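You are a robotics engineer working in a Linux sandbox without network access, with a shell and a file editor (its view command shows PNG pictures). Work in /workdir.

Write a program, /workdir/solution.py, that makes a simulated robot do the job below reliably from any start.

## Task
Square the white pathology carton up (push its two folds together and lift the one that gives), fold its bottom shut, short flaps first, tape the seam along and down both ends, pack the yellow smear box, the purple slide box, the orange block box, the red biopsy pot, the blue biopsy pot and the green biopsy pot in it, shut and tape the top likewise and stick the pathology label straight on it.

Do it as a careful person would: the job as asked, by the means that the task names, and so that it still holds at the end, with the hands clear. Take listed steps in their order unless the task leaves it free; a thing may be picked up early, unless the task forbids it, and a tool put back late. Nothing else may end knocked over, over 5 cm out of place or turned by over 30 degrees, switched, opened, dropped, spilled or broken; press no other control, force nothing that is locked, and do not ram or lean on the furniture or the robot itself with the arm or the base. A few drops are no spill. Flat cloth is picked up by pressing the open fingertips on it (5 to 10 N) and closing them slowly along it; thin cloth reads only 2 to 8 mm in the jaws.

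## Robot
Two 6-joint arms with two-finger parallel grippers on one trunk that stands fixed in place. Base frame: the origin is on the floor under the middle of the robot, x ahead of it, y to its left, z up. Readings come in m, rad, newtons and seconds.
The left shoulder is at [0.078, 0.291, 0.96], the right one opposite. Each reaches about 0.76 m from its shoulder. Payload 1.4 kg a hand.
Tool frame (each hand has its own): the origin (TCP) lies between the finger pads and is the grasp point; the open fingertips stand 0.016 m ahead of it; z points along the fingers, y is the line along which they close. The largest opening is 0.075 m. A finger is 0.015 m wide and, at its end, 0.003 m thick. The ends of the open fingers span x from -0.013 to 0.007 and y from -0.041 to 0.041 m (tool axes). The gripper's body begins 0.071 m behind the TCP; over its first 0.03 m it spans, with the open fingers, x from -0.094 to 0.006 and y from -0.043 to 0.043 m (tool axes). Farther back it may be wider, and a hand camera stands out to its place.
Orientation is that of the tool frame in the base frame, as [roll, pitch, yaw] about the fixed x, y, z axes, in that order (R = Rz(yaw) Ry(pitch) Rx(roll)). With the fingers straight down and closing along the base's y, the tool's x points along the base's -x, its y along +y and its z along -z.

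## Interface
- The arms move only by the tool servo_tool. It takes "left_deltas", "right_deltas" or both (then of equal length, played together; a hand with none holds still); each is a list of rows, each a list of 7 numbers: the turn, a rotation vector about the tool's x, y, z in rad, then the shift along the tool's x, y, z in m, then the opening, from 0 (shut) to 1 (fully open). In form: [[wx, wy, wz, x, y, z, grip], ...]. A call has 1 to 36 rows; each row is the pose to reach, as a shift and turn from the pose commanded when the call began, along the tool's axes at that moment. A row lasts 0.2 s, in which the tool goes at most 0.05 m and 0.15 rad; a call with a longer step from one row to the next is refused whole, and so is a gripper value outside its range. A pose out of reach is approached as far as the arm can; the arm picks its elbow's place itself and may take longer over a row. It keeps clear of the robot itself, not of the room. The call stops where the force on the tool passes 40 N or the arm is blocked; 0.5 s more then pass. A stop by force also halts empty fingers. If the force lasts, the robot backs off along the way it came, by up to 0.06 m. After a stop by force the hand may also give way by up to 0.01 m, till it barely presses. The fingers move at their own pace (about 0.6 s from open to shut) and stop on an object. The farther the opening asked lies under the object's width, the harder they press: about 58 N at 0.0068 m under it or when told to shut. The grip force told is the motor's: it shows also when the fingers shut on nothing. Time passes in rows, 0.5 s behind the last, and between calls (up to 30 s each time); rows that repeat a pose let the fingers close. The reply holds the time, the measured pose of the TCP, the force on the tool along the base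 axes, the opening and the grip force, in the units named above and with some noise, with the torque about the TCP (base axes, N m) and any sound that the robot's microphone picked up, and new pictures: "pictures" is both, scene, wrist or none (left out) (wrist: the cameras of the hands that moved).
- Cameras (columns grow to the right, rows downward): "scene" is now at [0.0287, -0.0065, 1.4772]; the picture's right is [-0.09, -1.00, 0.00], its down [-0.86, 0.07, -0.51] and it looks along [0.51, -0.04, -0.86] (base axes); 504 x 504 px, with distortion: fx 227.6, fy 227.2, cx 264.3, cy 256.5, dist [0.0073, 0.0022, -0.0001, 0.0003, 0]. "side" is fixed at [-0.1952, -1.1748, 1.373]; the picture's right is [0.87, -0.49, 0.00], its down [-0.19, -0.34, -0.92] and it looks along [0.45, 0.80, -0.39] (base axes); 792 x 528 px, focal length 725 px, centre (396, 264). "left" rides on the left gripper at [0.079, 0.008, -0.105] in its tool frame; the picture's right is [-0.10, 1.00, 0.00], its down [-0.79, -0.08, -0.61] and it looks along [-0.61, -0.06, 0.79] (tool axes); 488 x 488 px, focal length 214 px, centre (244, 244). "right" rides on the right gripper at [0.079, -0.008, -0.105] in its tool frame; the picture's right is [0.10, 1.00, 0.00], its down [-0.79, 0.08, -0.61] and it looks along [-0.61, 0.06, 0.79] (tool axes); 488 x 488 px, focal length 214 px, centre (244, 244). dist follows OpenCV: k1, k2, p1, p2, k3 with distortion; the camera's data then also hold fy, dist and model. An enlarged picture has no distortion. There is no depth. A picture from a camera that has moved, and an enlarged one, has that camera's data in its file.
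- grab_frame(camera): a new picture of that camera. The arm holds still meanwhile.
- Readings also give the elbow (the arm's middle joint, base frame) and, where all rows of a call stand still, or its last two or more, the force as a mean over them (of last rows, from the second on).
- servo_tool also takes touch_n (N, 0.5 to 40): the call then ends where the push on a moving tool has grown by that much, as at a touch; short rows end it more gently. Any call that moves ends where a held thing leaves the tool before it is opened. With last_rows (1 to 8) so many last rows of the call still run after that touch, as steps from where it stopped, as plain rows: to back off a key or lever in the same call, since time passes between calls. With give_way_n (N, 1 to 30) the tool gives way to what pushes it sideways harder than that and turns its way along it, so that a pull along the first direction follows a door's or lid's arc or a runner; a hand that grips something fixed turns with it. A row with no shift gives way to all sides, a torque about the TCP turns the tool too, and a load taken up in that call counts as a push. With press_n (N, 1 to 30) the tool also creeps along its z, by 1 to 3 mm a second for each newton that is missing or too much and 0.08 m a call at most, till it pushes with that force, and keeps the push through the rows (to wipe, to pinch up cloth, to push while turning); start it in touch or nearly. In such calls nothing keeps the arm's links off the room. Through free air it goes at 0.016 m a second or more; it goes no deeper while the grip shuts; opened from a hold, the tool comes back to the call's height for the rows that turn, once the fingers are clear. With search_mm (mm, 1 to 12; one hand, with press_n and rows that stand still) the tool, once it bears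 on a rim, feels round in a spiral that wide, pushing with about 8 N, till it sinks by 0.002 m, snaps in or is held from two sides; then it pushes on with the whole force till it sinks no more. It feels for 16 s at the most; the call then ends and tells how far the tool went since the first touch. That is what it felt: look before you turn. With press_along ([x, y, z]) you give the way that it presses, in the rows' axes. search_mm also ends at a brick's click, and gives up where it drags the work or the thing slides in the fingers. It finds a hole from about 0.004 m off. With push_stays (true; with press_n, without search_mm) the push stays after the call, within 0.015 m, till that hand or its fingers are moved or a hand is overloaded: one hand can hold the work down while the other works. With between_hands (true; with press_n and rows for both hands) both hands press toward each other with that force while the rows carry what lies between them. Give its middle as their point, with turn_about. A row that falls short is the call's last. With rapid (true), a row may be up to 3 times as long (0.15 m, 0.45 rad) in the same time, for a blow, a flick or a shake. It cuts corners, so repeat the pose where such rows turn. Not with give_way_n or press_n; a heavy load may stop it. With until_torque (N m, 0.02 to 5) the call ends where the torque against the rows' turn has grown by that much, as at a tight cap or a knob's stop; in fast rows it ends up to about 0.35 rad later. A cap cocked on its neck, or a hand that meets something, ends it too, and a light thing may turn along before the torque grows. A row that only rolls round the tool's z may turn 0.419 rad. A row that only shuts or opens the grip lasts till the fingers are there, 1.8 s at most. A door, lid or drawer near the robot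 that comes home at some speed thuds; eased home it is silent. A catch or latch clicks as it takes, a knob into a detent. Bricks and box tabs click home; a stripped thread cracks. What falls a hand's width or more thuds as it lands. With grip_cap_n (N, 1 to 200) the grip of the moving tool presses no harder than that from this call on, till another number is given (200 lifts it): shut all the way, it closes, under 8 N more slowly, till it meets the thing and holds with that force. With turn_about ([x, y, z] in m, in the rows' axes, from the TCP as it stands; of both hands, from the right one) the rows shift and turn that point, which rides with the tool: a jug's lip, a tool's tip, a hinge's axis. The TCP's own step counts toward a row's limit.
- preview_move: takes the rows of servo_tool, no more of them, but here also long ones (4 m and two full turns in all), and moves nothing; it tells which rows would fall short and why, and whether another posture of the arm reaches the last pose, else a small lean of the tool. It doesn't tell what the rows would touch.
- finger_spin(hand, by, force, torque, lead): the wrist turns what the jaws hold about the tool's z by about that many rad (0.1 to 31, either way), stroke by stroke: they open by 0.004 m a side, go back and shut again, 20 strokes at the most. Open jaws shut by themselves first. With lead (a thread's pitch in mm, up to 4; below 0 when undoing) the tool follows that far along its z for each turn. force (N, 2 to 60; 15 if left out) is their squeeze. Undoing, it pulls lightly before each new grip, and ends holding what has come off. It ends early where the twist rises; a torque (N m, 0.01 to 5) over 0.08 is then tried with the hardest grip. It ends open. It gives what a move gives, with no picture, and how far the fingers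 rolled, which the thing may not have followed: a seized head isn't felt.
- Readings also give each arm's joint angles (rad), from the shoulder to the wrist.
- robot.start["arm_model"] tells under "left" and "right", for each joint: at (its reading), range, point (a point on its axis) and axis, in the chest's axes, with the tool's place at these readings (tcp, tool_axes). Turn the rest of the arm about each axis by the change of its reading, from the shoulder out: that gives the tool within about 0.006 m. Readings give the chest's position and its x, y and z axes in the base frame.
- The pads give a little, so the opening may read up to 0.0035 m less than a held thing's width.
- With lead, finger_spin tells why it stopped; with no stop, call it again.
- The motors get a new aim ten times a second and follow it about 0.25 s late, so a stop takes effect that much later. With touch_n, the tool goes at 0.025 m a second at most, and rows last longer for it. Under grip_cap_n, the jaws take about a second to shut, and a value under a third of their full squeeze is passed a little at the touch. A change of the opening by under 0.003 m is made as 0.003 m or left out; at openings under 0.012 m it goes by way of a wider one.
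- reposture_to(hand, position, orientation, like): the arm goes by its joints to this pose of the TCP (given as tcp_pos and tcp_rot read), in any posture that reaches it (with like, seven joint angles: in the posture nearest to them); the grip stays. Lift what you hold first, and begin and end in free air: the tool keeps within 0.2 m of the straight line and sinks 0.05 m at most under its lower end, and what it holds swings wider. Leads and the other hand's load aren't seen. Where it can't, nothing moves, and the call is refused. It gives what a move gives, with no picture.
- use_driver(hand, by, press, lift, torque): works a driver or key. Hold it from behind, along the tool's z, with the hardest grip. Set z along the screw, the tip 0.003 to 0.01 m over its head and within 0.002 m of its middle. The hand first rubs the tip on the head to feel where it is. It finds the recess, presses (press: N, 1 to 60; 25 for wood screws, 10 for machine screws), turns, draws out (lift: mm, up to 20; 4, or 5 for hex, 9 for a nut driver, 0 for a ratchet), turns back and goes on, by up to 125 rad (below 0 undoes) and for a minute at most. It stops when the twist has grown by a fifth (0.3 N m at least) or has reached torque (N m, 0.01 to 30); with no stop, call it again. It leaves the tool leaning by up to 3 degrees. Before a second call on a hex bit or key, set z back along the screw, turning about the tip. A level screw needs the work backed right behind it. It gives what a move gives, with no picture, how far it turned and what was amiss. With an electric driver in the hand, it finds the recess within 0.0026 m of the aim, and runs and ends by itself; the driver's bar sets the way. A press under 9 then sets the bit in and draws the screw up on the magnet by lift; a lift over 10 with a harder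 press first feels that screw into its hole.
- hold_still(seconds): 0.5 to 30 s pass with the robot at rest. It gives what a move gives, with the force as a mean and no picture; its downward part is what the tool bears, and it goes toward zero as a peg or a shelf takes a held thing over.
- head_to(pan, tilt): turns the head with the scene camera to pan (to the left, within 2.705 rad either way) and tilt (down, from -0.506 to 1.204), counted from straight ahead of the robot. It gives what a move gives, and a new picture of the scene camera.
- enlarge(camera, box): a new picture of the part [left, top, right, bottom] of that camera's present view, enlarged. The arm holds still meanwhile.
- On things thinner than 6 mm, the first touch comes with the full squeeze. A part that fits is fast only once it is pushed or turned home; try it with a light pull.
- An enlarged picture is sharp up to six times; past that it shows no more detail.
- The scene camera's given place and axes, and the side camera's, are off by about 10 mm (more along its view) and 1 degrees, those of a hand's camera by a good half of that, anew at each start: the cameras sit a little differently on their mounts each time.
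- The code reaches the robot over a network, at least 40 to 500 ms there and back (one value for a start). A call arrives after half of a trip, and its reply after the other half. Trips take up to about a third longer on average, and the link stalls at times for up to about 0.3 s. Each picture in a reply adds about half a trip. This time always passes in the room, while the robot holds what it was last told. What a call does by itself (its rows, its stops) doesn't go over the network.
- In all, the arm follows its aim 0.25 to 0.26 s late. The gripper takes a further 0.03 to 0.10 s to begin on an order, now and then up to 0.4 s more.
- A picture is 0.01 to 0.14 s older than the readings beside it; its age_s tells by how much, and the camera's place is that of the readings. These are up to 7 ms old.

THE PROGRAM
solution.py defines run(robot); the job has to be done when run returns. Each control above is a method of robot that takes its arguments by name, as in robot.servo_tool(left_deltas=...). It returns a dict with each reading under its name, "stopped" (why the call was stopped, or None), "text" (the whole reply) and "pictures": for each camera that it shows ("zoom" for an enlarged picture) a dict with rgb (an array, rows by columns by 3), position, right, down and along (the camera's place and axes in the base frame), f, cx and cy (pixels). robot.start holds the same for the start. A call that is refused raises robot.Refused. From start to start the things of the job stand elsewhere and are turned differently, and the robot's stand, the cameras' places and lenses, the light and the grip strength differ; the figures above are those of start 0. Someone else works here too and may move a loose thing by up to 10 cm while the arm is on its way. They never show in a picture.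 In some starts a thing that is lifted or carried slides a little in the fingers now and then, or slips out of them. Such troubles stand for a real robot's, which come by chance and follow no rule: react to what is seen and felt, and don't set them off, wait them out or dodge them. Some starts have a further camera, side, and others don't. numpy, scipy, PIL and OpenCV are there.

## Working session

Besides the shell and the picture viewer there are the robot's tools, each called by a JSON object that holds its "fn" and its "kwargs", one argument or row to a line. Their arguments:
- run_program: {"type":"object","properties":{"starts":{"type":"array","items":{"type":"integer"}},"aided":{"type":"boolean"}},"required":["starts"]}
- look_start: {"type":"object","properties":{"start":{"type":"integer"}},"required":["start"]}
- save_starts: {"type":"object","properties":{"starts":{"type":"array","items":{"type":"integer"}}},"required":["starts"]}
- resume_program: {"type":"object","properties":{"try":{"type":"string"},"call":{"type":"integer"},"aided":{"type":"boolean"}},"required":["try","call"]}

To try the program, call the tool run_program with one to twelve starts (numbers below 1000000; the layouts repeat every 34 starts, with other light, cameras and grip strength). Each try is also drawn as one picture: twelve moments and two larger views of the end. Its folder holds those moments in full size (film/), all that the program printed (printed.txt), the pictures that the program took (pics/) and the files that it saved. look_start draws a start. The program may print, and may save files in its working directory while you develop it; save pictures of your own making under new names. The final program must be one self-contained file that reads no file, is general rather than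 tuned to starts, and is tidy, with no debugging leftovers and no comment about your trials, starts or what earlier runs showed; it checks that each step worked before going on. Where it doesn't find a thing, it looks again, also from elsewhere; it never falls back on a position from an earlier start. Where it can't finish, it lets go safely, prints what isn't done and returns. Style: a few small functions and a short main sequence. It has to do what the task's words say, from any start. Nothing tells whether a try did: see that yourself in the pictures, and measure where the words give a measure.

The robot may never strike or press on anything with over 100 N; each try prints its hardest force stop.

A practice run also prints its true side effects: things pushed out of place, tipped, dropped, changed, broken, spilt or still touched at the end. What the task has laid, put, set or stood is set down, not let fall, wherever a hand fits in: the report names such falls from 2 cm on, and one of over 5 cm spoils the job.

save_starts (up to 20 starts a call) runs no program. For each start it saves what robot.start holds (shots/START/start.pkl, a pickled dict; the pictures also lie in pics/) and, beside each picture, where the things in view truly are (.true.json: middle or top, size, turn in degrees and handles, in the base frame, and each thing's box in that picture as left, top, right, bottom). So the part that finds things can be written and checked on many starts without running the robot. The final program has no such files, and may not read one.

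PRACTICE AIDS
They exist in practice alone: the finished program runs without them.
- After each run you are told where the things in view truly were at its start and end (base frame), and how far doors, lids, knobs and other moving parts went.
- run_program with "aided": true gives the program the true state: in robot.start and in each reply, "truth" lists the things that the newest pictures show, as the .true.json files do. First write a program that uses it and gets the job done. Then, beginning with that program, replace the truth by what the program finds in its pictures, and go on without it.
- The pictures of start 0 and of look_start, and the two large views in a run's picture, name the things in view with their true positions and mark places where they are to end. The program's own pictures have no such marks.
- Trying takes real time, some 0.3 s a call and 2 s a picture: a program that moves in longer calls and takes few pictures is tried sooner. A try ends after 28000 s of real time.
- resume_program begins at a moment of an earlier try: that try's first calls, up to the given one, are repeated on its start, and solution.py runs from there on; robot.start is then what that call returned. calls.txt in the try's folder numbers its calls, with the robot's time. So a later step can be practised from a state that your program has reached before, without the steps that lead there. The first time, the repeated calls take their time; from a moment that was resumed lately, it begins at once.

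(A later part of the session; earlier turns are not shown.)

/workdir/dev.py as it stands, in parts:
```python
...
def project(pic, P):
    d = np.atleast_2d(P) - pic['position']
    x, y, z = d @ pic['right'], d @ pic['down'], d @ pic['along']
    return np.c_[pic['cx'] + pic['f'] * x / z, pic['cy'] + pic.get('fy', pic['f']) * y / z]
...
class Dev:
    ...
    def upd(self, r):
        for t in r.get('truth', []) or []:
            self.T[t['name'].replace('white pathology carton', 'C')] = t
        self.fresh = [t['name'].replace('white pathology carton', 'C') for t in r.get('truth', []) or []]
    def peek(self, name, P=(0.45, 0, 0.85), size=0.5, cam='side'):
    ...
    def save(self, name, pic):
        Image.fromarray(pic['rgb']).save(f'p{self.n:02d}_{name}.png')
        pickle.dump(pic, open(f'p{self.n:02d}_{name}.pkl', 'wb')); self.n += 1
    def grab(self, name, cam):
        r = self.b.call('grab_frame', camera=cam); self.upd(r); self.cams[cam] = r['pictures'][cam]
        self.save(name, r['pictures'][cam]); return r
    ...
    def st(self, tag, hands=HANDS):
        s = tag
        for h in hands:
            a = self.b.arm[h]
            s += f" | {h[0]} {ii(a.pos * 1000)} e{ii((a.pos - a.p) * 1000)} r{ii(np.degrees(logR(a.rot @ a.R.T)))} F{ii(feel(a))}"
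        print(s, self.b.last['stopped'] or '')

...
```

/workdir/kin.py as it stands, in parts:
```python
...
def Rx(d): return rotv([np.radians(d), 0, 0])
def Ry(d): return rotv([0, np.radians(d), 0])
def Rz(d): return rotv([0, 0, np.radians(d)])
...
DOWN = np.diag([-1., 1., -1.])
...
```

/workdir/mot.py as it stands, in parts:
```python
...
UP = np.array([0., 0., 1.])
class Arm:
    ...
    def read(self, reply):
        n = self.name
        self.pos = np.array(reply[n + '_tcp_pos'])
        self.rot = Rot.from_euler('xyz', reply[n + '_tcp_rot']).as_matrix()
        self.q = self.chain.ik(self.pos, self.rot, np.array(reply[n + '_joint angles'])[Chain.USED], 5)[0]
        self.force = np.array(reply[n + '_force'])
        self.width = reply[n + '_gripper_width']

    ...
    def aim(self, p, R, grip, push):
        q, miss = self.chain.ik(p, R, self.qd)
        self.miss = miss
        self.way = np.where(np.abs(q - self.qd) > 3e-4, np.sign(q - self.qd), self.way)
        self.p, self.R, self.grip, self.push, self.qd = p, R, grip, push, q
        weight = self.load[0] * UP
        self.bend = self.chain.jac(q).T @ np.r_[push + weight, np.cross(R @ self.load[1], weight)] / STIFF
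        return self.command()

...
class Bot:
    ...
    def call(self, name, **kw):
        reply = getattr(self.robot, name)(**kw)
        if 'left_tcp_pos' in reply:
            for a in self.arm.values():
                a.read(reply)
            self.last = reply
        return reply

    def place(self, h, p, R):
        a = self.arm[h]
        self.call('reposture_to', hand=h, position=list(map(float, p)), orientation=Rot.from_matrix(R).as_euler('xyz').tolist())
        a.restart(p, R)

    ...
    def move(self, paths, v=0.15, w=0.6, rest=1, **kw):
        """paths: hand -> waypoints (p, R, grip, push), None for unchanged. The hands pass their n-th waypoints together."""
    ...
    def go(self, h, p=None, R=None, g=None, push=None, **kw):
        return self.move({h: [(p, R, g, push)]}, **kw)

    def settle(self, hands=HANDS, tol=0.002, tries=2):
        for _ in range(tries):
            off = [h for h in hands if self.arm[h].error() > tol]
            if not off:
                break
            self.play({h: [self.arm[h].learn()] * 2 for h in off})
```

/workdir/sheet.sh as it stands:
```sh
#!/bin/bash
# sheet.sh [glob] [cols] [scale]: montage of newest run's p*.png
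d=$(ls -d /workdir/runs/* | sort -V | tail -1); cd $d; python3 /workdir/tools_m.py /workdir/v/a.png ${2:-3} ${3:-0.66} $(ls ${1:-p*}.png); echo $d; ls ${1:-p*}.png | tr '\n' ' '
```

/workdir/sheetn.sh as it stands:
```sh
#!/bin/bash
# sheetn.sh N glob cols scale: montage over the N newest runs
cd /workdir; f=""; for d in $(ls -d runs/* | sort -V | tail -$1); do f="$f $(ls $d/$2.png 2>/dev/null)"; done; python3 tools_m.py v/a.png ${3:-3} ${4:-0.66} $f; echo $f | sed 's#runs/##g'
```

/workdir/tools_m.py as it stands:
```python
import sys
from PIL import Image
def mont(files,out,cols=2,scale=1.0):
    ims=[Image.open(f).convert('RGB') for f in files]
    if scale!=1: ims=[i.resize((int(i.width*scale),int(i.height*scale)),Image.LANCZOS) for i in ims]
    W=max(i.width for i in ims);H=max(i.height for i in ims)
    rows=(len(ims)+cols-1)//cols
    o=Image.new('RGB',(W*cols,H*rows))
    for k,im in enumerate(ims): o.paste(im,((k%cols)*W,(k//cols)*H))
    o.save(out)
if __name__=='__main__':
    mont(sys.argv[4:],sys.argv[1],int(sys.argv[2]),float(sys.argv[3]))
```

View /workdir/v/a.png

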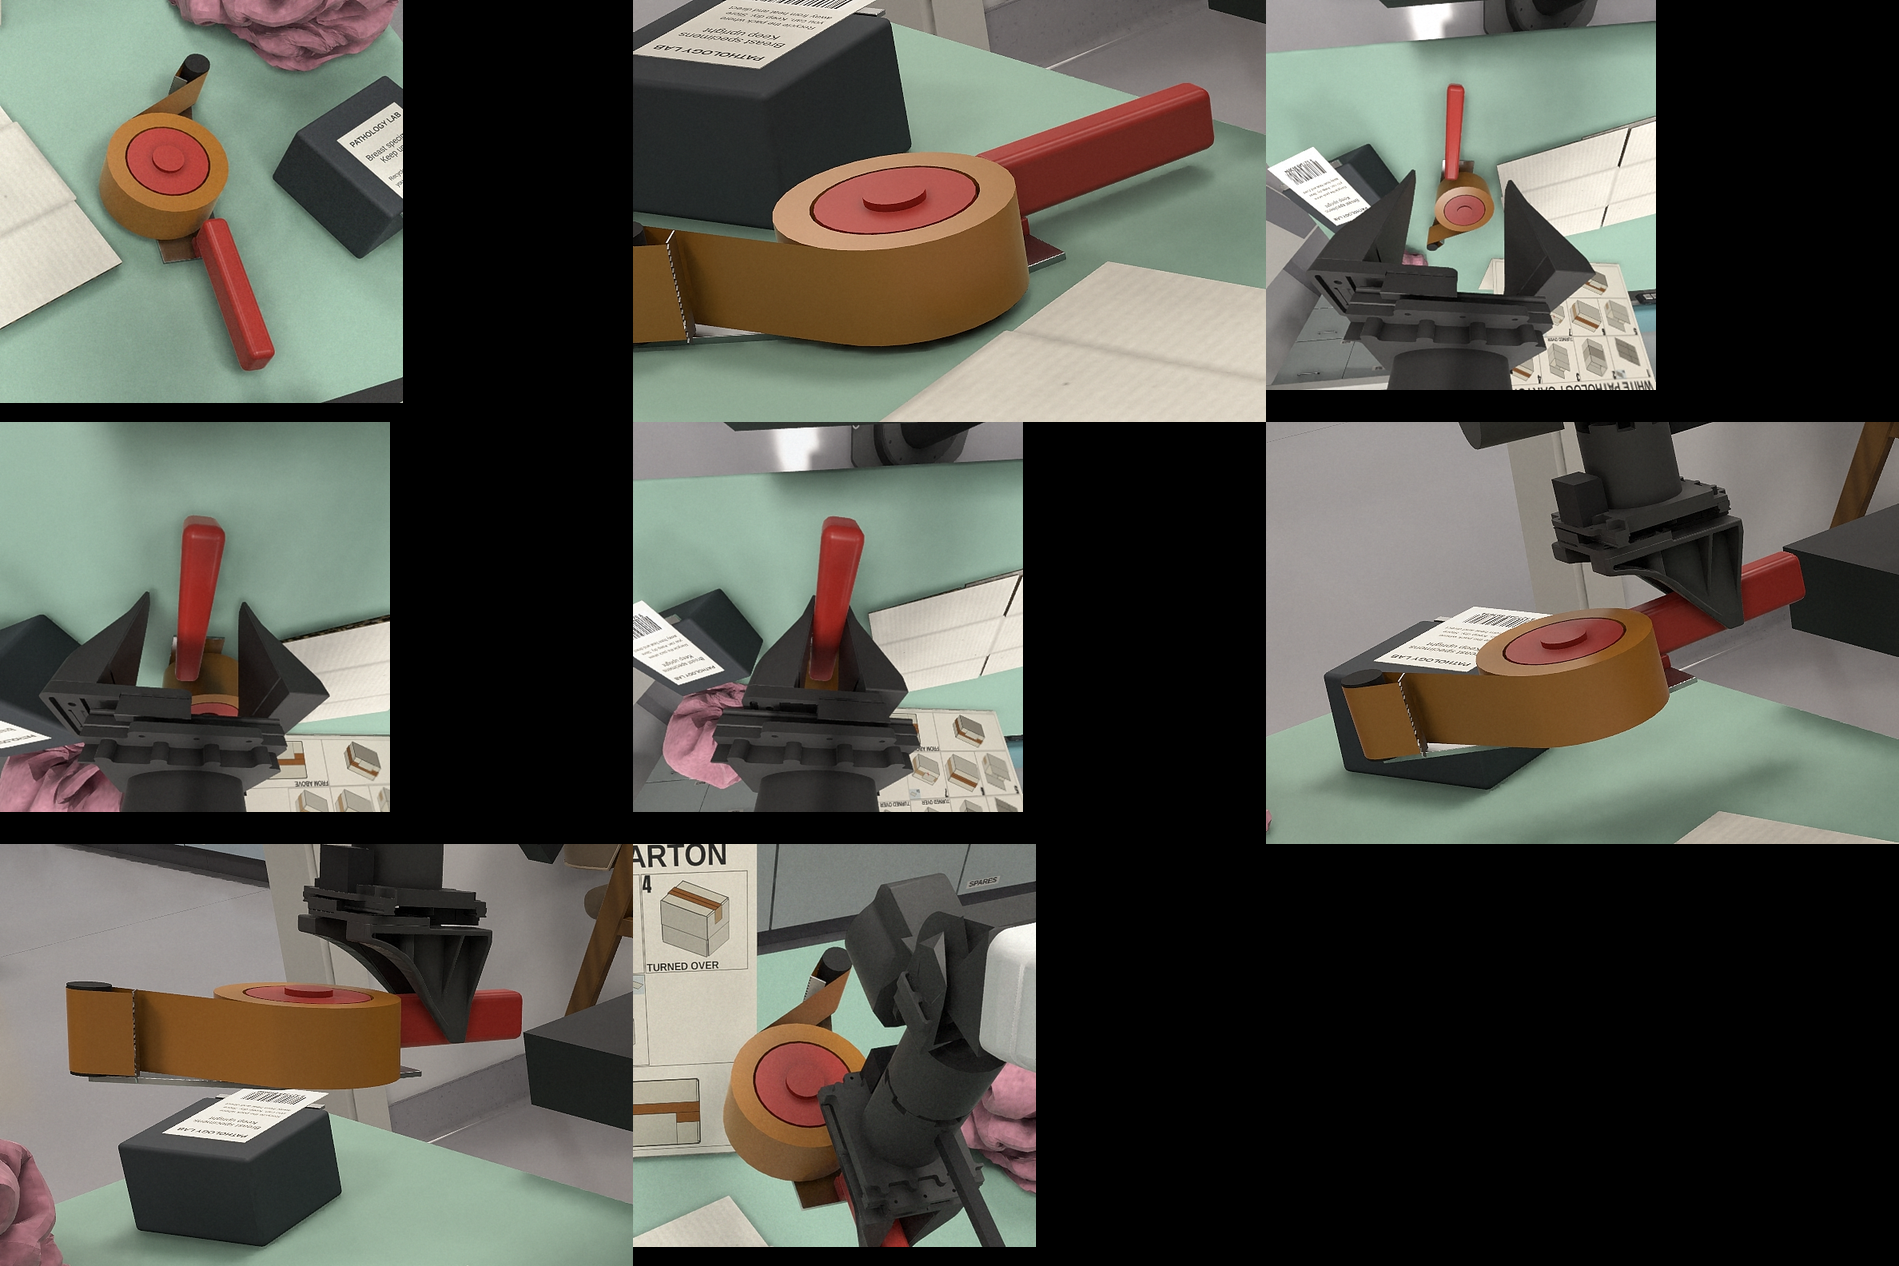

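```bash
cd /workdir; cat > solution.py <<'E'
import sys
sys.path.insert(0,'/workdir')
from dev import *
def run(robot):
    b=Bot(robot); d=Dev(b); L,Rr=b.arm['left'],b.arm['right']
    b.place('right',[0.25,-0.55,1.0],Rz(-50)@DOWN); b.place('left',[0.25,0.55,1.0],Rz(50)@DOWN)
    r=b.call('head_to',pan=-0.3,tilt=1.0); d.upd(r); d.cams['scene']=r['pictures']['scene']
    g=d.T['red tape gun']
    c=np.array(g['centre']); H=np.array(g['handles'][0]); M=Rz(g['yaw'])
    b.place('right',H+[0.1,0,0.15],M@DOWN)
    for k,(s,sz,hh) in enumerate([(0.215,0.11,0.15),(0.08,0.36,0.25)]):
        P=H+M@[s,0,0.025]
        R=M@Ry(-5)@DOWN
        b.go('right',P+hh*UP-R@[0.079,-0.008,-0.105],R); b.settle(['right']); d.st('at',['right'])
        d.grab('w','right'); d.peek('z',P,sz,'right')
E
cat > rect.py <<'E'
import pickle,sys,cv2
from dev import *
def rect(pic,O,A,B,na,nb,res):
    u,v=np.meshgrid(np.arange(na)*res,np.arange(nb)*res)
    P=np.asarray(O)+u[...,None]*A+v[...,None]*B
    uv=project(pic,P.reshape(-1,3)).reshape(nb,na,2).astype(np.float32)
    return cv2.remap(pic['rgb'],uv[...,0]-0.5,uv[...,1]-0.5,cv2.INTER_CUBIC)
E
```

```text
(no output)
```

{"fn": "run_program", "kwargs": {
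  "starts": [31],
  "aided": true
}}

```text
start 31: the program crashed; ended at 13 s after 10 calls; force stops 0; side effects: none; picture: runs/015_start31/film.png
truly, at the start (base frame, m): white pathology carton middle [0.418, -0.034, 0.742], turned -77.0 degrees; yellow smear box middle [0.347, 0.215, 0.755], turned 24.0 degrees; white pathology carton inside top [0.375, -0.044, 0.818], turned -77.0 degrees; purple slide box middle [0.283, 0.373, 0.759], turned 25.0 degrees; orange block box middle [0.315, 0.294, 0.761], turned 18.0 degrees; red biopsy pot middle [0.371, 0.408, 0.765], turned 22.0 degrees; blue biopsy pot middle [0.403, 0.33, 0.765], turned 22.0 degrees; green biopsy pot middle [0.435, 0.251, 0.765], turned 22.0 degrees; pathology label middle [0.34, -0.571, 0.815], turned -72.0 degrees; specimen tray middle [0.352, 0.309, 0.746], turned 22.0 degrees; white pathology carton left bottom flap middle [0.328, -0.019, 0.748], turned to 0.0 degrees (shut 90.0, open 0.0); white pathology carton front bottom flap middle [0.332, -0.054, 0.742], turned to 0.0 degrees (shut 90.0, open 0.0); white pathology carton left wall middle [0.41, 0.0, 0.748], turned to 2.0 degrees (shut 90.0, open 0.0); white pathology carton back bottom flap middle [0.366, -0.2, 0.751], turned to 0.0 degrees (shut 90.0, open 0.0); white pathology carton back wall middle [0.453, -0.18, 0.751], turned to 178.0 degrees (shut 90.0, open 0.0); white pathology carton left top flap middle [0.493, 0.02, 0.748], turned to 0.0 degrees (shut 90.0, open 0.0)
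truly, at the end (base frame, m): white pathology carton middle [0.418, -0.034, 0.742], turned -77.0 degrees; yellow smear box middle [0.347, 0.215, 0.755], turned 24.0 degrees; white pathology carton inside top [0.375, -0.044, 0.818], turned -77.0 degrees; purple slide box middle [0.283, 0.373, 0.759], turned 25.0 degrees; orange block box middle [0.315, 0.294, 0.761], turned 18.0 degrees; red biopsy pot middle [0.371, 0.408, 0.765], turned 22.0 degrees; blue biopsy pot middle [0.403, 0.33, 0.765], turned 22.0 degrees; green biopsy pot middle [0.435, 0.251, 0.765], turned 22.0 degrees; pathology label middle [0.34, -0.571, 0.815], turned -72.0 degrees; red tape gun middle [0.381, -0.381, 0.769], turned -8.0 degrees; pink patient top middle [0.607, -0.603, 0.784], its own corners (two of the hem, then the upper outer ends) [[0.616, -0.697, 0.744], [0.588, -0.593, 0.742], [0.736, -0.684, 0.752], [0.548, -0.672, 0.741]], the middle of its top edge [0.64, -0.493, 0.744], 12% lying open; white pathology carton right wall middle [0.461, -0.214, 0.744], turned to 2.0 degrees (shut 90.0, open 0.0); white pathology carton right top flap middle [0.543, -0.195, 0.744], turned to -0.0 degrees (shut 90.0, open 0.0); label feeder middle [0.365, -0.564, 0.777], turned -72.0 degrees; white pathology carton back wall middle [0.453, -0.18, 0.751], turned to 178.0 degrees (shut 90.0, open 0.0); white pathology carton back top flap middle [0.539, -0.16, 0.751], turned to 0.0 degrees (shut 90.0, open 0.0)
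truly, parts that move: white pathology carton left bottom flap turns from 90 (shut) to 0 (open) degrees: 0 at the start, 0 to 0 on the way, 0 at the end; white pathology carton front bottom flap turns from 90 (shut) to 0 (open) degrees: 0 at the start, 0 to 0 on the way, 0 at the end; white pathology carton left wall turns from 90 (shut) to 0 (open) degrees: 2 at the start, 2 to 2 on the way, 2 at the end; white pathology carton back bottom flap turns from 90 (shut) to 0 (open) degrees: 0 at the start, 0 to 0 on the way, 0 at the end; white pathology carton back wall turns from 90 (shut) to 0 (open) degrees: 178 at the start, 178 to 178 on the way, 178 at the end; white pathology carton left top flap turns from 90 (shut) to 0 (open) degrees: 0 at the start, 0 to 0 on the way, 0 at the end; white pathology carton right top flap turns from 90 (shut) to 0 (open) degrees: -0 at the start, -0 to -0 on the way, -0 at the end; white pathology carton back top flap turns from 90 (shut) to 0 (open) degrees: 0 at the start, 0 to 0 on the way, 0 at the end
at | r [549 -412 826] e[-38 6 -21] r[0 -1 0] F[0 0 3] 
Traceback (most recent call last):
  File "solution.py", line 14, in run
    b.go('right',P+hh*UP-R@[0.079,-0.008,-0.105],R); b.settle(['right']); d.st('at',['right'])
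    ~~~~^^^^^^^^^^^^^^^^^^^^^^^^^^^^^^^^^^^^^^^^^^^
  File "/workdir/mot.py", line 116, in go
    return self.move({h: [(p, R, g, push)]}, **kw)
           ~~~~~~~~~^^^^^^^^^^^^^^^^^^^^^^^^^^^^^^
  File "/workdir/mot.py", line 113, in move
    return self.play({h: r + r[-1:] * rest for h, r in rows.items()}, **kw)
           ~~~~~~~~~^^^^^^^^^^^^^^^^^^^^^^^^^^^^^^^^^^^^^^^^^^^^^^^^^^^^^^^
  File "/workdir/mot.py", line 91, in play
    reply = self.call('servo_tool', rapid=True, **args, **kw)
  File "/workdir/mot.py", line 72, in call
    reply = getattr(self.robot, name)(**kw)
Refused: row 4 steps farther than a row can; nothing moved
```

```bash
cd /workdir; cat > /tmp/g.py <<'E'
import sys; sys.path.insert(0,'/workdir')
from rect import *
import glob
d=sorted(glob.glob('/workdir/runs/*'))[-1]
H=np.array([0.286,-0.384,0.769]); M=Rz(-8)
def grid(im,a0,b0,res):
    im=im.copy()
    for k in range(-20,40):
        x=int((k*0.01-a0)/res); y=int((b0-k*0.01)/res)
        cv2.line(im,(x,0),(x,8),(0,0,255)); cv2.putText(im,str(k),(x-5,20),0,0.35,(0,0,255))
        cv2.line(im,(0,y),(8,y),(0,0,255)); cv2.putText(im,str(k),(10,y+4),0,0.35,(0,0,255))
    return im
a=grid(rect(pickle.load(open(d+'/p03_z.pkl','rb')),H+M@[-0.08,0.1,0.025],M[:,0],-M[:,1],900,400,0.0004),-0.08,0.1,0.0004)
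b=grid(rect(pickle.load(open(d+'/p01_z.pkl','rb')),H+M@[0.14,0.045,0.025],M[:,0],-M[:,1],900,600,0.00015),0.14,0.045,0.00015)
Image.fromarray(np.vstack([a,b])).save('/workdir/v/a.png')
E
python3 /tmp/g.py
```

```text
Traceback (most recent call last):
  File "/tmp/g.py", line 13, in <module>
    a=grid(rect(pickle.load(open(d+'/p03_z.pkl','rb')),H+M@[-0.08,0.1,0.025],M[:,0],-M[:,1],900,400,0.0004),-0.08,0.1,0.0004)
                            ~~~~^^^^^^^^^^^^^^^^^^^^^
FileNotFoundError: [Errno 2] No such file or directory: '/workdir/runs/015_start31/p03_z.pkl'
```

View /workdir/v/a.png

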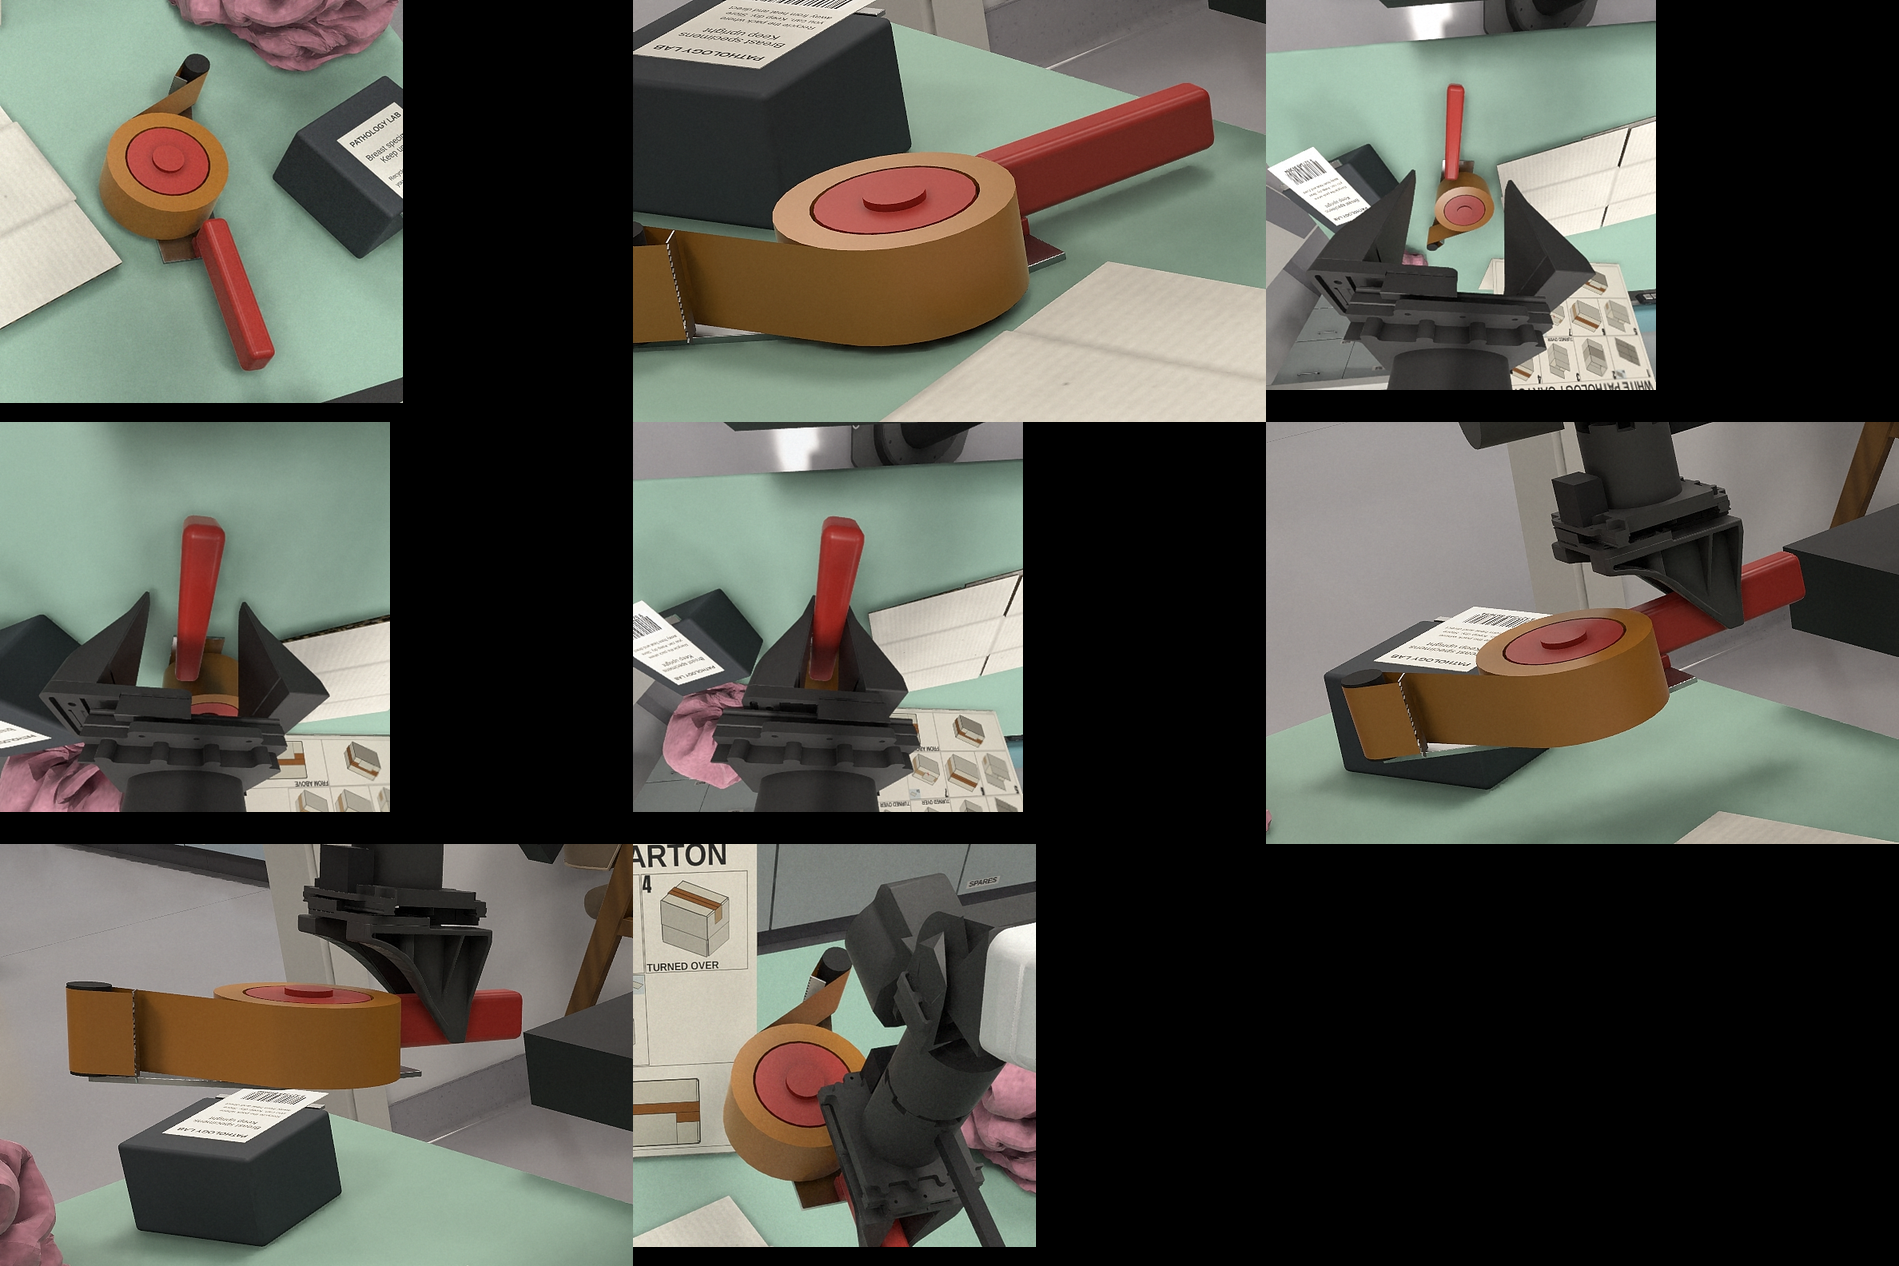

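```bash
cd /workdir; rm v/a.png; sed -i "s#pickle.load(open(d+'/p03_z.pkl','rb'))#pickle.load(open('/workdir/runs/014_start31/p02_w.pkl','rb'))#" /tmp/g.py; python3 /tmp/g.py; sed -i '2i rm -f /workdir/v/a.png' sheet.sh sheetn.sh
```

```text
(no output)
```

View /workdir/v/a.png

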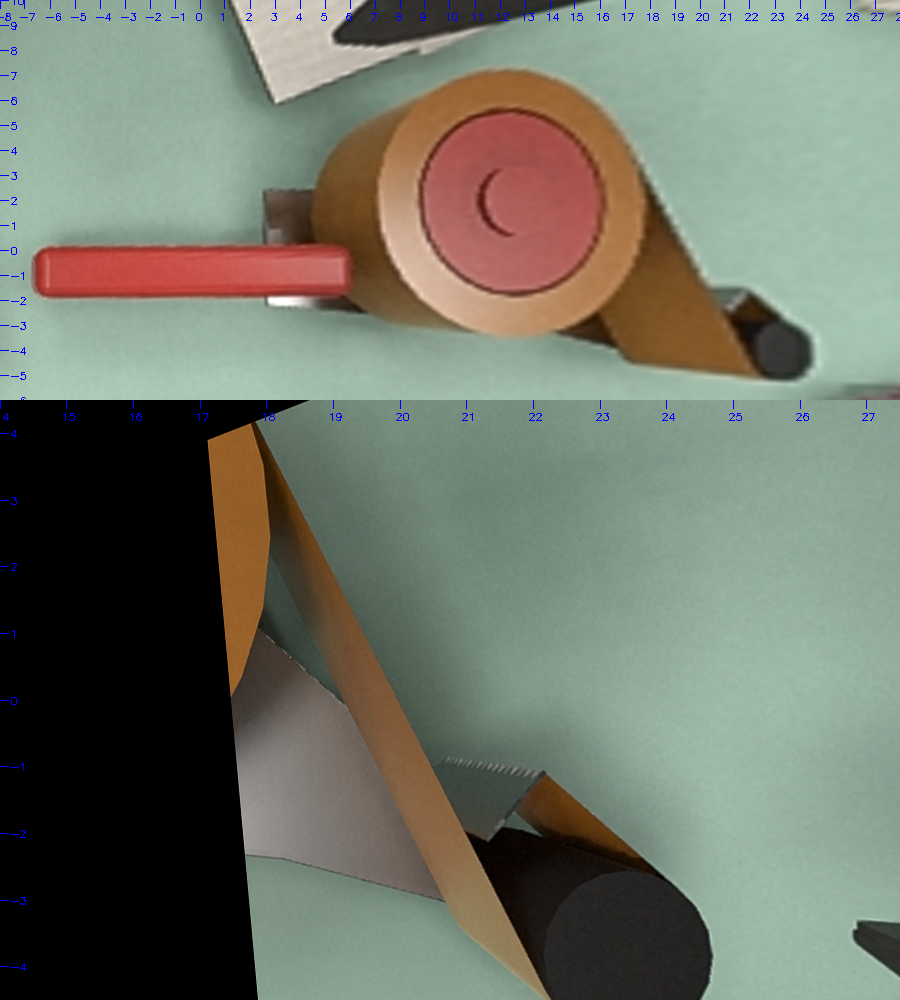

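```bash
cd /workdir
python3 - <<'E'
import re
s=open('/workdir/mot.py').read()
s=s.replace("        self.miss = miss\n","        if miss > 0.004:\n            raise ValueError(f'{self.name} cannot reach {np.round(p, 3)} {np.round(q, 2)} {miss:.3f}')\n")
open('/workdir/mot.py','w').write(s)
E
cat > solution.py <<'E'
import sys
sys.path.insert(0,'/workdir')
from dev import *
ROLLER=np.array([0.2345,-0.034,0]); 
def run(robot):
    b=Bot(robot); d=Dev(b); L,Rr=b.arm['left'],b.arm['right']
    b.place('right',[0.3,-0.38,0.95],DOWN); b.place('left',[0.3,0.35,0.95],DOWN)
    r=b.call('head_to',pan=-0.1,tilt=1.0); d.upd(r); d.cams['scene']=r['pictures']['scene']
    H=np.array([0.286,-0.384,0.769]); M=Rz(-8); P=H+M@[0.03,0,0]
    b.move({'right':[(P+0.05*UP,M@DOWN),(P,)]}); b.settle(['right'])
    def weigh():
        F=[]
        p=Rr.p.copy(); R=Rr.R
        for s in (1,-1):
            b.move({'right':[(p-s*np.array([0.03,0,0.03]),Ry(s*8)@R),(p,R)]},v=0.05,rest=3); F.append(np.r_[Rr.force,b.last['right_ft_torque']])
        print('weigh',np.mean(F,0),F[0]-F[1])
    b.go('right',g=0,rest=4); Rr.load=(4.0,np.array([-0.08,0.01,0]))
    b.go('right',P+0.1*UP,v=0.08); d.st('lift',['right']); weigh()
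    P=np.array([0.40,-0.17,0.78]); M=Rz(90)
    b.move({'right':[(P+0.06*UP,M@DOWN),(P,)]},v=0.08); Rr.load=(0,np.zeros(3)); b.go('right',P-0.001*UP); b.go('right',g=0.8,rest=3); d.st('put',['right'])
    b.go('right',P+0.08*UP); weigh()
    b.move({'right':[(None,DOWN),(None,Rz(-90)@DOWN)]},w=1.2)
    d.peek('put',P+[0,0.08,0],0.5,'scene'); g=d.T['red tape gun']; print(g)
    M=Rz(g['yaw']); gx=0.04; P=np.array(g['handles'][0])+M@[gx,0,0]; T=np.diag([1.,-1,-1])
    b.move({'right':[(P+0.04*UP,M@T),(P,)]}); b.settle(['right']); b.go('right',g=0,rest=4); Rr.load=(4.0,np.array([0.07,-0.01,0]))
    b.go('right',P+0.12*UP,v=0.08)
    G0=np.column_stack([[0,0,-1.],[0,-1,0],[-1,0,0]])
    def pose(c,phi):
        G=G0@Rz(-phi); return np.array(c)+G@([gx,0,0]-ROLLER),G@T
    p,R=pose([0.52,-0.2,0.82],-20)
    b.move({'right':[([0.45,-0.2,1.0],Ry(-45)@Rz(-60)@DOWN),(p,R)]}); b.settle(['right']); d.st('ready',['right'])
    pl=np.array([0.40,0.03,0.77])
    b.move({'left':[([0.38,0.1,0.9],Rx(-20)@DOWN,0),(pl,),(None,None,None,-8*UP)]})
    d.peek('ready',[0.52,-0.15,0.85],0.45); print(d.T['red tape gun'])
    b.move({'right':[pose([0.52,-0.2,0.765],-20),(None,None,None,-8*UP)]},v=0.04); d.st('down',['right'])
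    d.peek('down',[0.52,-0.15,0.8],0.25)
    for y in (-0.17,-0.14,-0.08):
        b.move({'right':[pose([0.52,y,0.765],-20)]},v=0.04); d.st('roll',['right']); print(b.last['text'][-200:] if 'sound' in b.last['text'] else '')
    d.peek('roll',[0.52,-0.15,0.8],0.25)
    b.move({'right':[(None,None,None,0*UP),pose([0.52,-0.06,0.80],-20)]},v=0.04); d.st('lift',['right'])
    d.peek('lift',[0.52,-0.12,0.8],0.25)
    for phi in (20,45,70):
        b.move({'right':[pose([0.52,-0.04+0.0002*phi,0.80+0.0003*phi],phi)]},v=0.04,w=0.3); d.st(f'tilt{phi}',['right']); print(b.last['text'][-200:] if 'sound' in b.last['text'] else '')
        d.peek('tilt',[0.52,-0.1,0.8],0.3)
    print(b.last['text']); print(list(b.last)); print(sorted(d.T))
E
```

```text
(no output)
```

{"fn": "run_program", "kwargs": {
  "starts": [31],
  "aided": true
}}

```text
start 31: the program crashed; ended at 84 s after 39 calls; force stops 0; side effects: lab carton left is still touched; lab gun is still touched; picture: runs/016_start31/film.png
truly, at the start (base frame, m): white pathology carton middle [0.418, -0.034, 0.742], turned -77.0 degrees; yellow smear box middle [0.347, 0.215, 0.755], turned 24.0 degrees; white pathology carton inside top [0.375, -0.044, 0.818], turned -77.0 degrees; purple slide box middle [0.283, 0.373, 0.759], turned 25.0 degrees; orange block box middle [0.315, 0.294, 0.761], turned 18.0 degrees; red biopsy pot middle [0.371, 0.408, 0.765], turned 22.0 degrees; blue biopsy pot middle [0.403, 0.33, 0.765], turned 22.0 degrees; green biopsy pot middle [0.435, 0.251, 0.765], turned 22.0 degrees; pathology label middle [0.34, -0.571, 0.815], turned -72.0 degrees; specimen tray middle [0.352, 0.309, 0.746], turned 22.0 degrees; white pathology carton left bottom flap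 middle [0.328, -0.019, 0.748], turned to 0.0 degrees (shut 90.0, open 0.0); white pathology carton front bottom flap middle [0.332, -0.054, 0.742], turned to 0.0 degrees (shut 90.0, open 0.0); white pathology carton left wall middle [0.41, 0.0, 0.748], turned to 2.0 degrees (shut 90.0, open 0.0); white pathology carton back bottom flap middle [0.366, -0.2, 0.751], turned to 0.0 degrees (shut 90.0, open 0.0); white pathology carton back wall middle [0.453, -0.18, 0.751], turned to 178.0 degrees (shut 90.0, open 0.0); white pathology carton left top flap middle [0.493, 0.02, 0.748], turned to 0.0 degrees (shut 90.0, open 0.0)
truly, at the end (base frame, m): white pathology carton middle [0.419, -0.034, 0.742], turned -77.0 degrees; yellow smear box middle [0.347, 0.215, 0.755], turned 24.0 degrees; white pathology carton inside top [0.375, -0.044, 0.818], turned -77.0 degrees; purple slide box middle [0.283, 0.373, 0.759], turned 25.0 degrees; orange block box middle [0.315, 0.294, 0.761], turned 18.0 degrees; red biopsy pot middle [0.371, 0.408, 0.765], turned 22.0 degrees; blue biopsy pot middle [0.403, 0.33, 0.765], turned 22.0 degrees; green biopsy pot middle [0.435, 0.251, 0.765], turned 22.0 degrees; pathology label middle [0.34, -0.571, 0.815], turned -72.0 degrees; white pathology carton left wall middle [0.411, 0.0, 0.748], turned to 2.0 degrees (shut 90.0, open 0.0); red tape gun middle [0.512, -0.166, 0.855], turned 93.0 degrees; white pathology carton left bottom flap middle [0.328, -0.019, 0.748], turned to 0.0 degrees (shut 90.0, open 0.0); white pathology carton left top flap middle [0.493, 0.019, 0.748], turned to 0.0 degrees (shut 90.0, open 0.0); white pathology carton front bottom flap middle [0.332, -0.055, 0.742], turned to 0.0 degrees (shut 90.0,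 open 0.0); white pathology carton front top flap middle [0.505, -0.014, 0.742], turned to 0.0 degrees (shut 90.0, open 0.0); white pathology carton back top flap middle [0.539, -0.16, 0.751], turned to 0.5 degrees (shut 90.0, open 0.0)
truly, parts that move: white pathology carton left bottom flap turns from 90 (shut) to 0 (open) degrees: 0 at the start, 0 to 0 on the way, 0 at the end; white pathology carton front bottom flap turns from 90 (shut) to 0 (open) degrees: 0 at the start, 0 to 0 on the way, 0 at the end; white pathology carton left wall turns from 90 (shut) to 0 (open) degrees: 2 at the start, 2 to 2 on the way, 2 at the end; white pathology carton back bottom flap turns from 90 (shut) to 0 (open) degrees: 0 at the start, 0 to 0.4 on the way, 0.4 at the end; white pathology carton back wall turns from 90 (shut) to 0 (open) degrees: 178 at the start, 178 to 178 on the way, 178 at the end; white pathology carton left top flap turns from 90 (shut) to 0 (open) degrees: 0 at the start, 0 to 0 on the way, 0 at the end; white pathology carton right top flap turns from 90 (shut) to 0 (open) degrees: -0 at the start, -0 to -0 on the way, -0 at the end; white pathology carton back top flap turns from 90 (shut) to 0 (open) degrees: 0 at the start, 0 to 0.5 on the way, 0.5 at the end
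lift | r [313 -389 867] e[-3 -1 -2] r[0 1 0] F[2 0 6] 
weigh [ 0.15  0.4  -4.15 -0.04  0.36 -0.01] [ 0.3  -2.4  -8.5  -0.32 -0.18  0.14]
put | r [402 -170 783] e[2 0 4] r[0 -1 1] F[0 0 -2] 
weigh [ 0.85   0.5   -0.05  -0.015 -0.005 -0.02 ] [-1.9   2.4  -6.3   0.11  0.37 -0.2 ]
{'name': 'red tape gun', 'centre': [0.384, -0.111, 0.782], 'size': [0.307, 0.125, 0.058], 'yaw': 89.0, 'tilt': 0, 'foot_top_z': [0.753, 0.811], 'handles': [[0.399, -0.205, 0.782]]}
ready | r [520 -165 1013] e[0 0 -2] r[0 0 0] F[-1 0 4] 
{'name': 'red tape gun', 'centre': [0.525, -0.203, 0.963], 'size': [0.307, 0.125, 0.058], 'yaw': -82.0, 'tilt': 92, 'foot_top_z': [0.796, 1.129], 'handles': [[0.52, -0.154, 1.044]]}
down | r [518 -163 961] e[-2 3 2] r[0 -1 1] F[1 -1 -5] 
roll | r [520 -141 959] e[0 -5 0] r[-2 0 -1] F[0 1 -5] 

roll | r [519 -110 959] e[-1 -4 0] r[-2 0 -1] F[2 1 -5] 

roll | r [519 -50 960] e[-1 -5 0] r[-3 0 0] F[1 1 -4] 

lift | r [518 -26 982] e[-2 -1 -12] r[-1 1 0] F[0 0 4] 
tilt20 | r [519 -133 971] e[-1 1 -7] r[0 1 0] F[1 0 4] 

tilt45 | r [515 -192 908] e[-5 1 -19] r[-1 4 0] F[2 0 6] 

Traceback (most recent call last):
  File "solution.py", line 43, in run
    b.move({'right':[pose([0.52,-0.04+0.0002*phi,0.80+0.0003*phi],phi)]},v=0.04,w=0.3); d.st(f'tilt{phi}',['right']); print(b.last['text'][-200:] if 'sound' in b.last['text'] else '')
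    ~~~~~~^^^^^^^^^^^^^^^^^^^^^^^^^^^^^^^^^^^^^^^^^^^^^^^^^^^^^^^^^^^^^^^^^^^^^^^^^^^^
  File "/workdir/mot.py", line 113, in move
    rows[h] += [self.arm[h].aim(now[0] + step * t, now[1] @ rotv(turn * t), grip, now[3] + more * t) for t in np.arange(1, n + 1) / n]
                ~~~~~~~~~~~~~~~^^^^^^^^^^^^^^^^^^^^^^^^^^^^^^^^^^^^^^^^^^^^^^^^^^^^^^^^^^^^^^^^^^^^^
  File "/workdir/mot.py", line 43, in aim
    raise ValueError(f'{self.name} cannot reach {np.round(p, 3)} {np.round(q, 2)} {miss:.3f}')
ValueError: right cannot reach [ 0.52  -0.201  0.906] [ 0.22  0.6   2.55 -1.54  1.79  0.92] 0.014
```

```bash
cd /workdir; ./sheet.sh "p0[1-6]*" 3 0.7
```

```text
/workdir/runs/016_start31
p01_ready.png p02_down.png p03_roll.png p04_lift.png p05_tilt.png p06_tilt.png 
```

View /workdir/v/a.png

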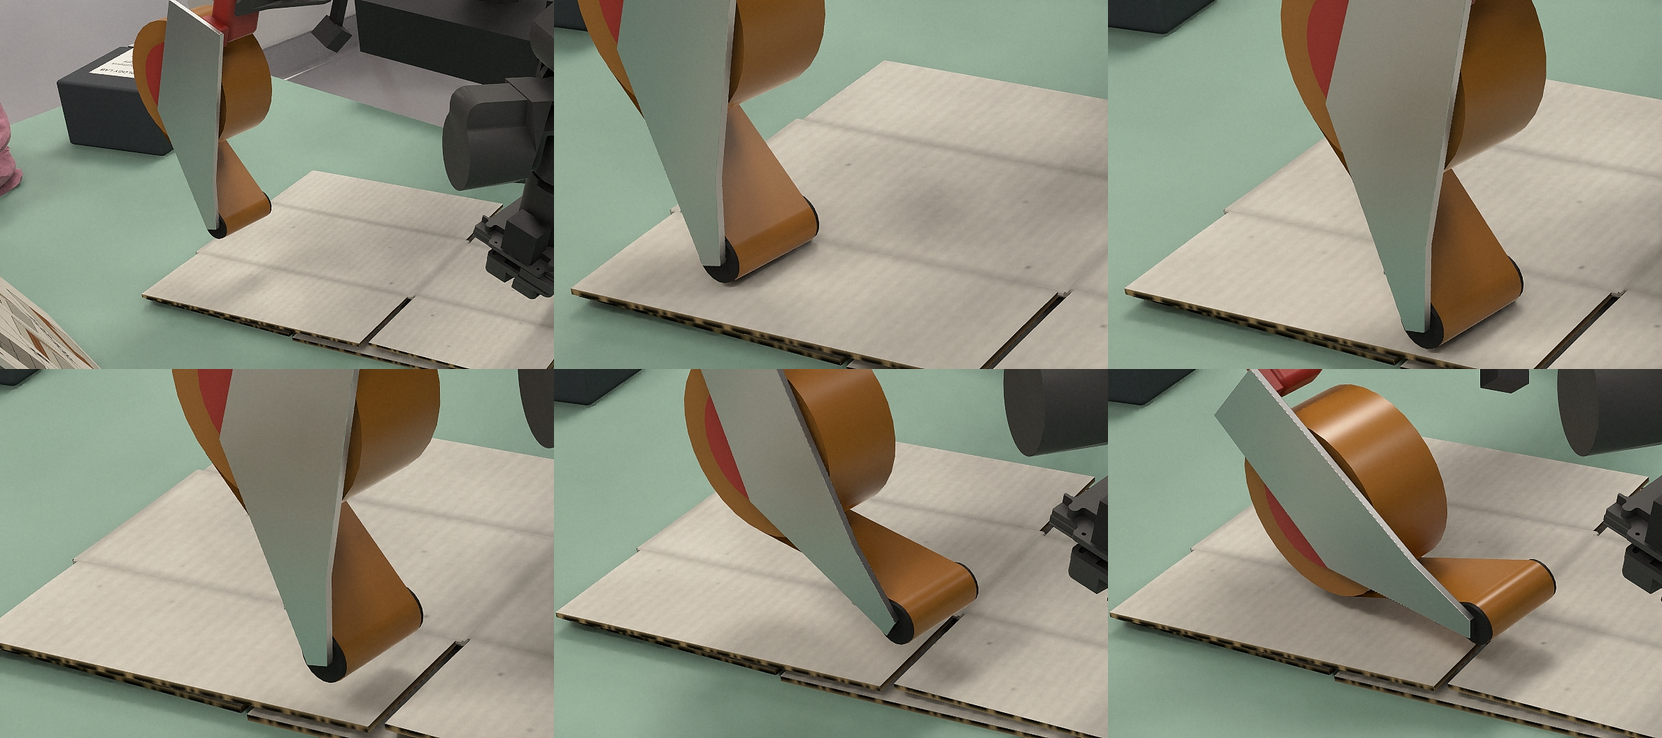

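```bash
cd /workdir; python3 - <<'E'
s=open('solution.py').read()
i=s.index("    d.peek('ready'")
s=s[:i].replace("; weigh()","")+'''
    for phi,F,y0,y1 in [(-20,20,-0.2,-0.12),(-55,14,-0.26,-0.18),(10,14,-0.18,-0.10),(32,14,-0.12,-0.05),(0,14,-0.10,-0.18)]:
        x=0.54
        b.move({'right':[pose([x,y0,0.80],phi)]})
        b.move({'right':[pose([x,y0,0.765],phi),(None,None,None,-F*UP)]},v=0.04,rest=6); d.st(f'down {phi}',['right'])
        b.move({'right':[pose([x,y1,0.765],phi)]},v=0.03); d.st('roll',['right']); print(b.last['text'][-200:] if 'sound' in b.last['text'] else '')
        b.move({'right':[(None,None,None,0*UP),pose([x,y1,0.80],phi)]},v=0.04)
        d.peek('lift',[0.52,-0.15,0.8],0.3)
    print(b.last['text']); print(list(b.last)); print(sorted(d.T))
'''
open('solution.py','w').write(s)
E
```

```text
(no output)
```

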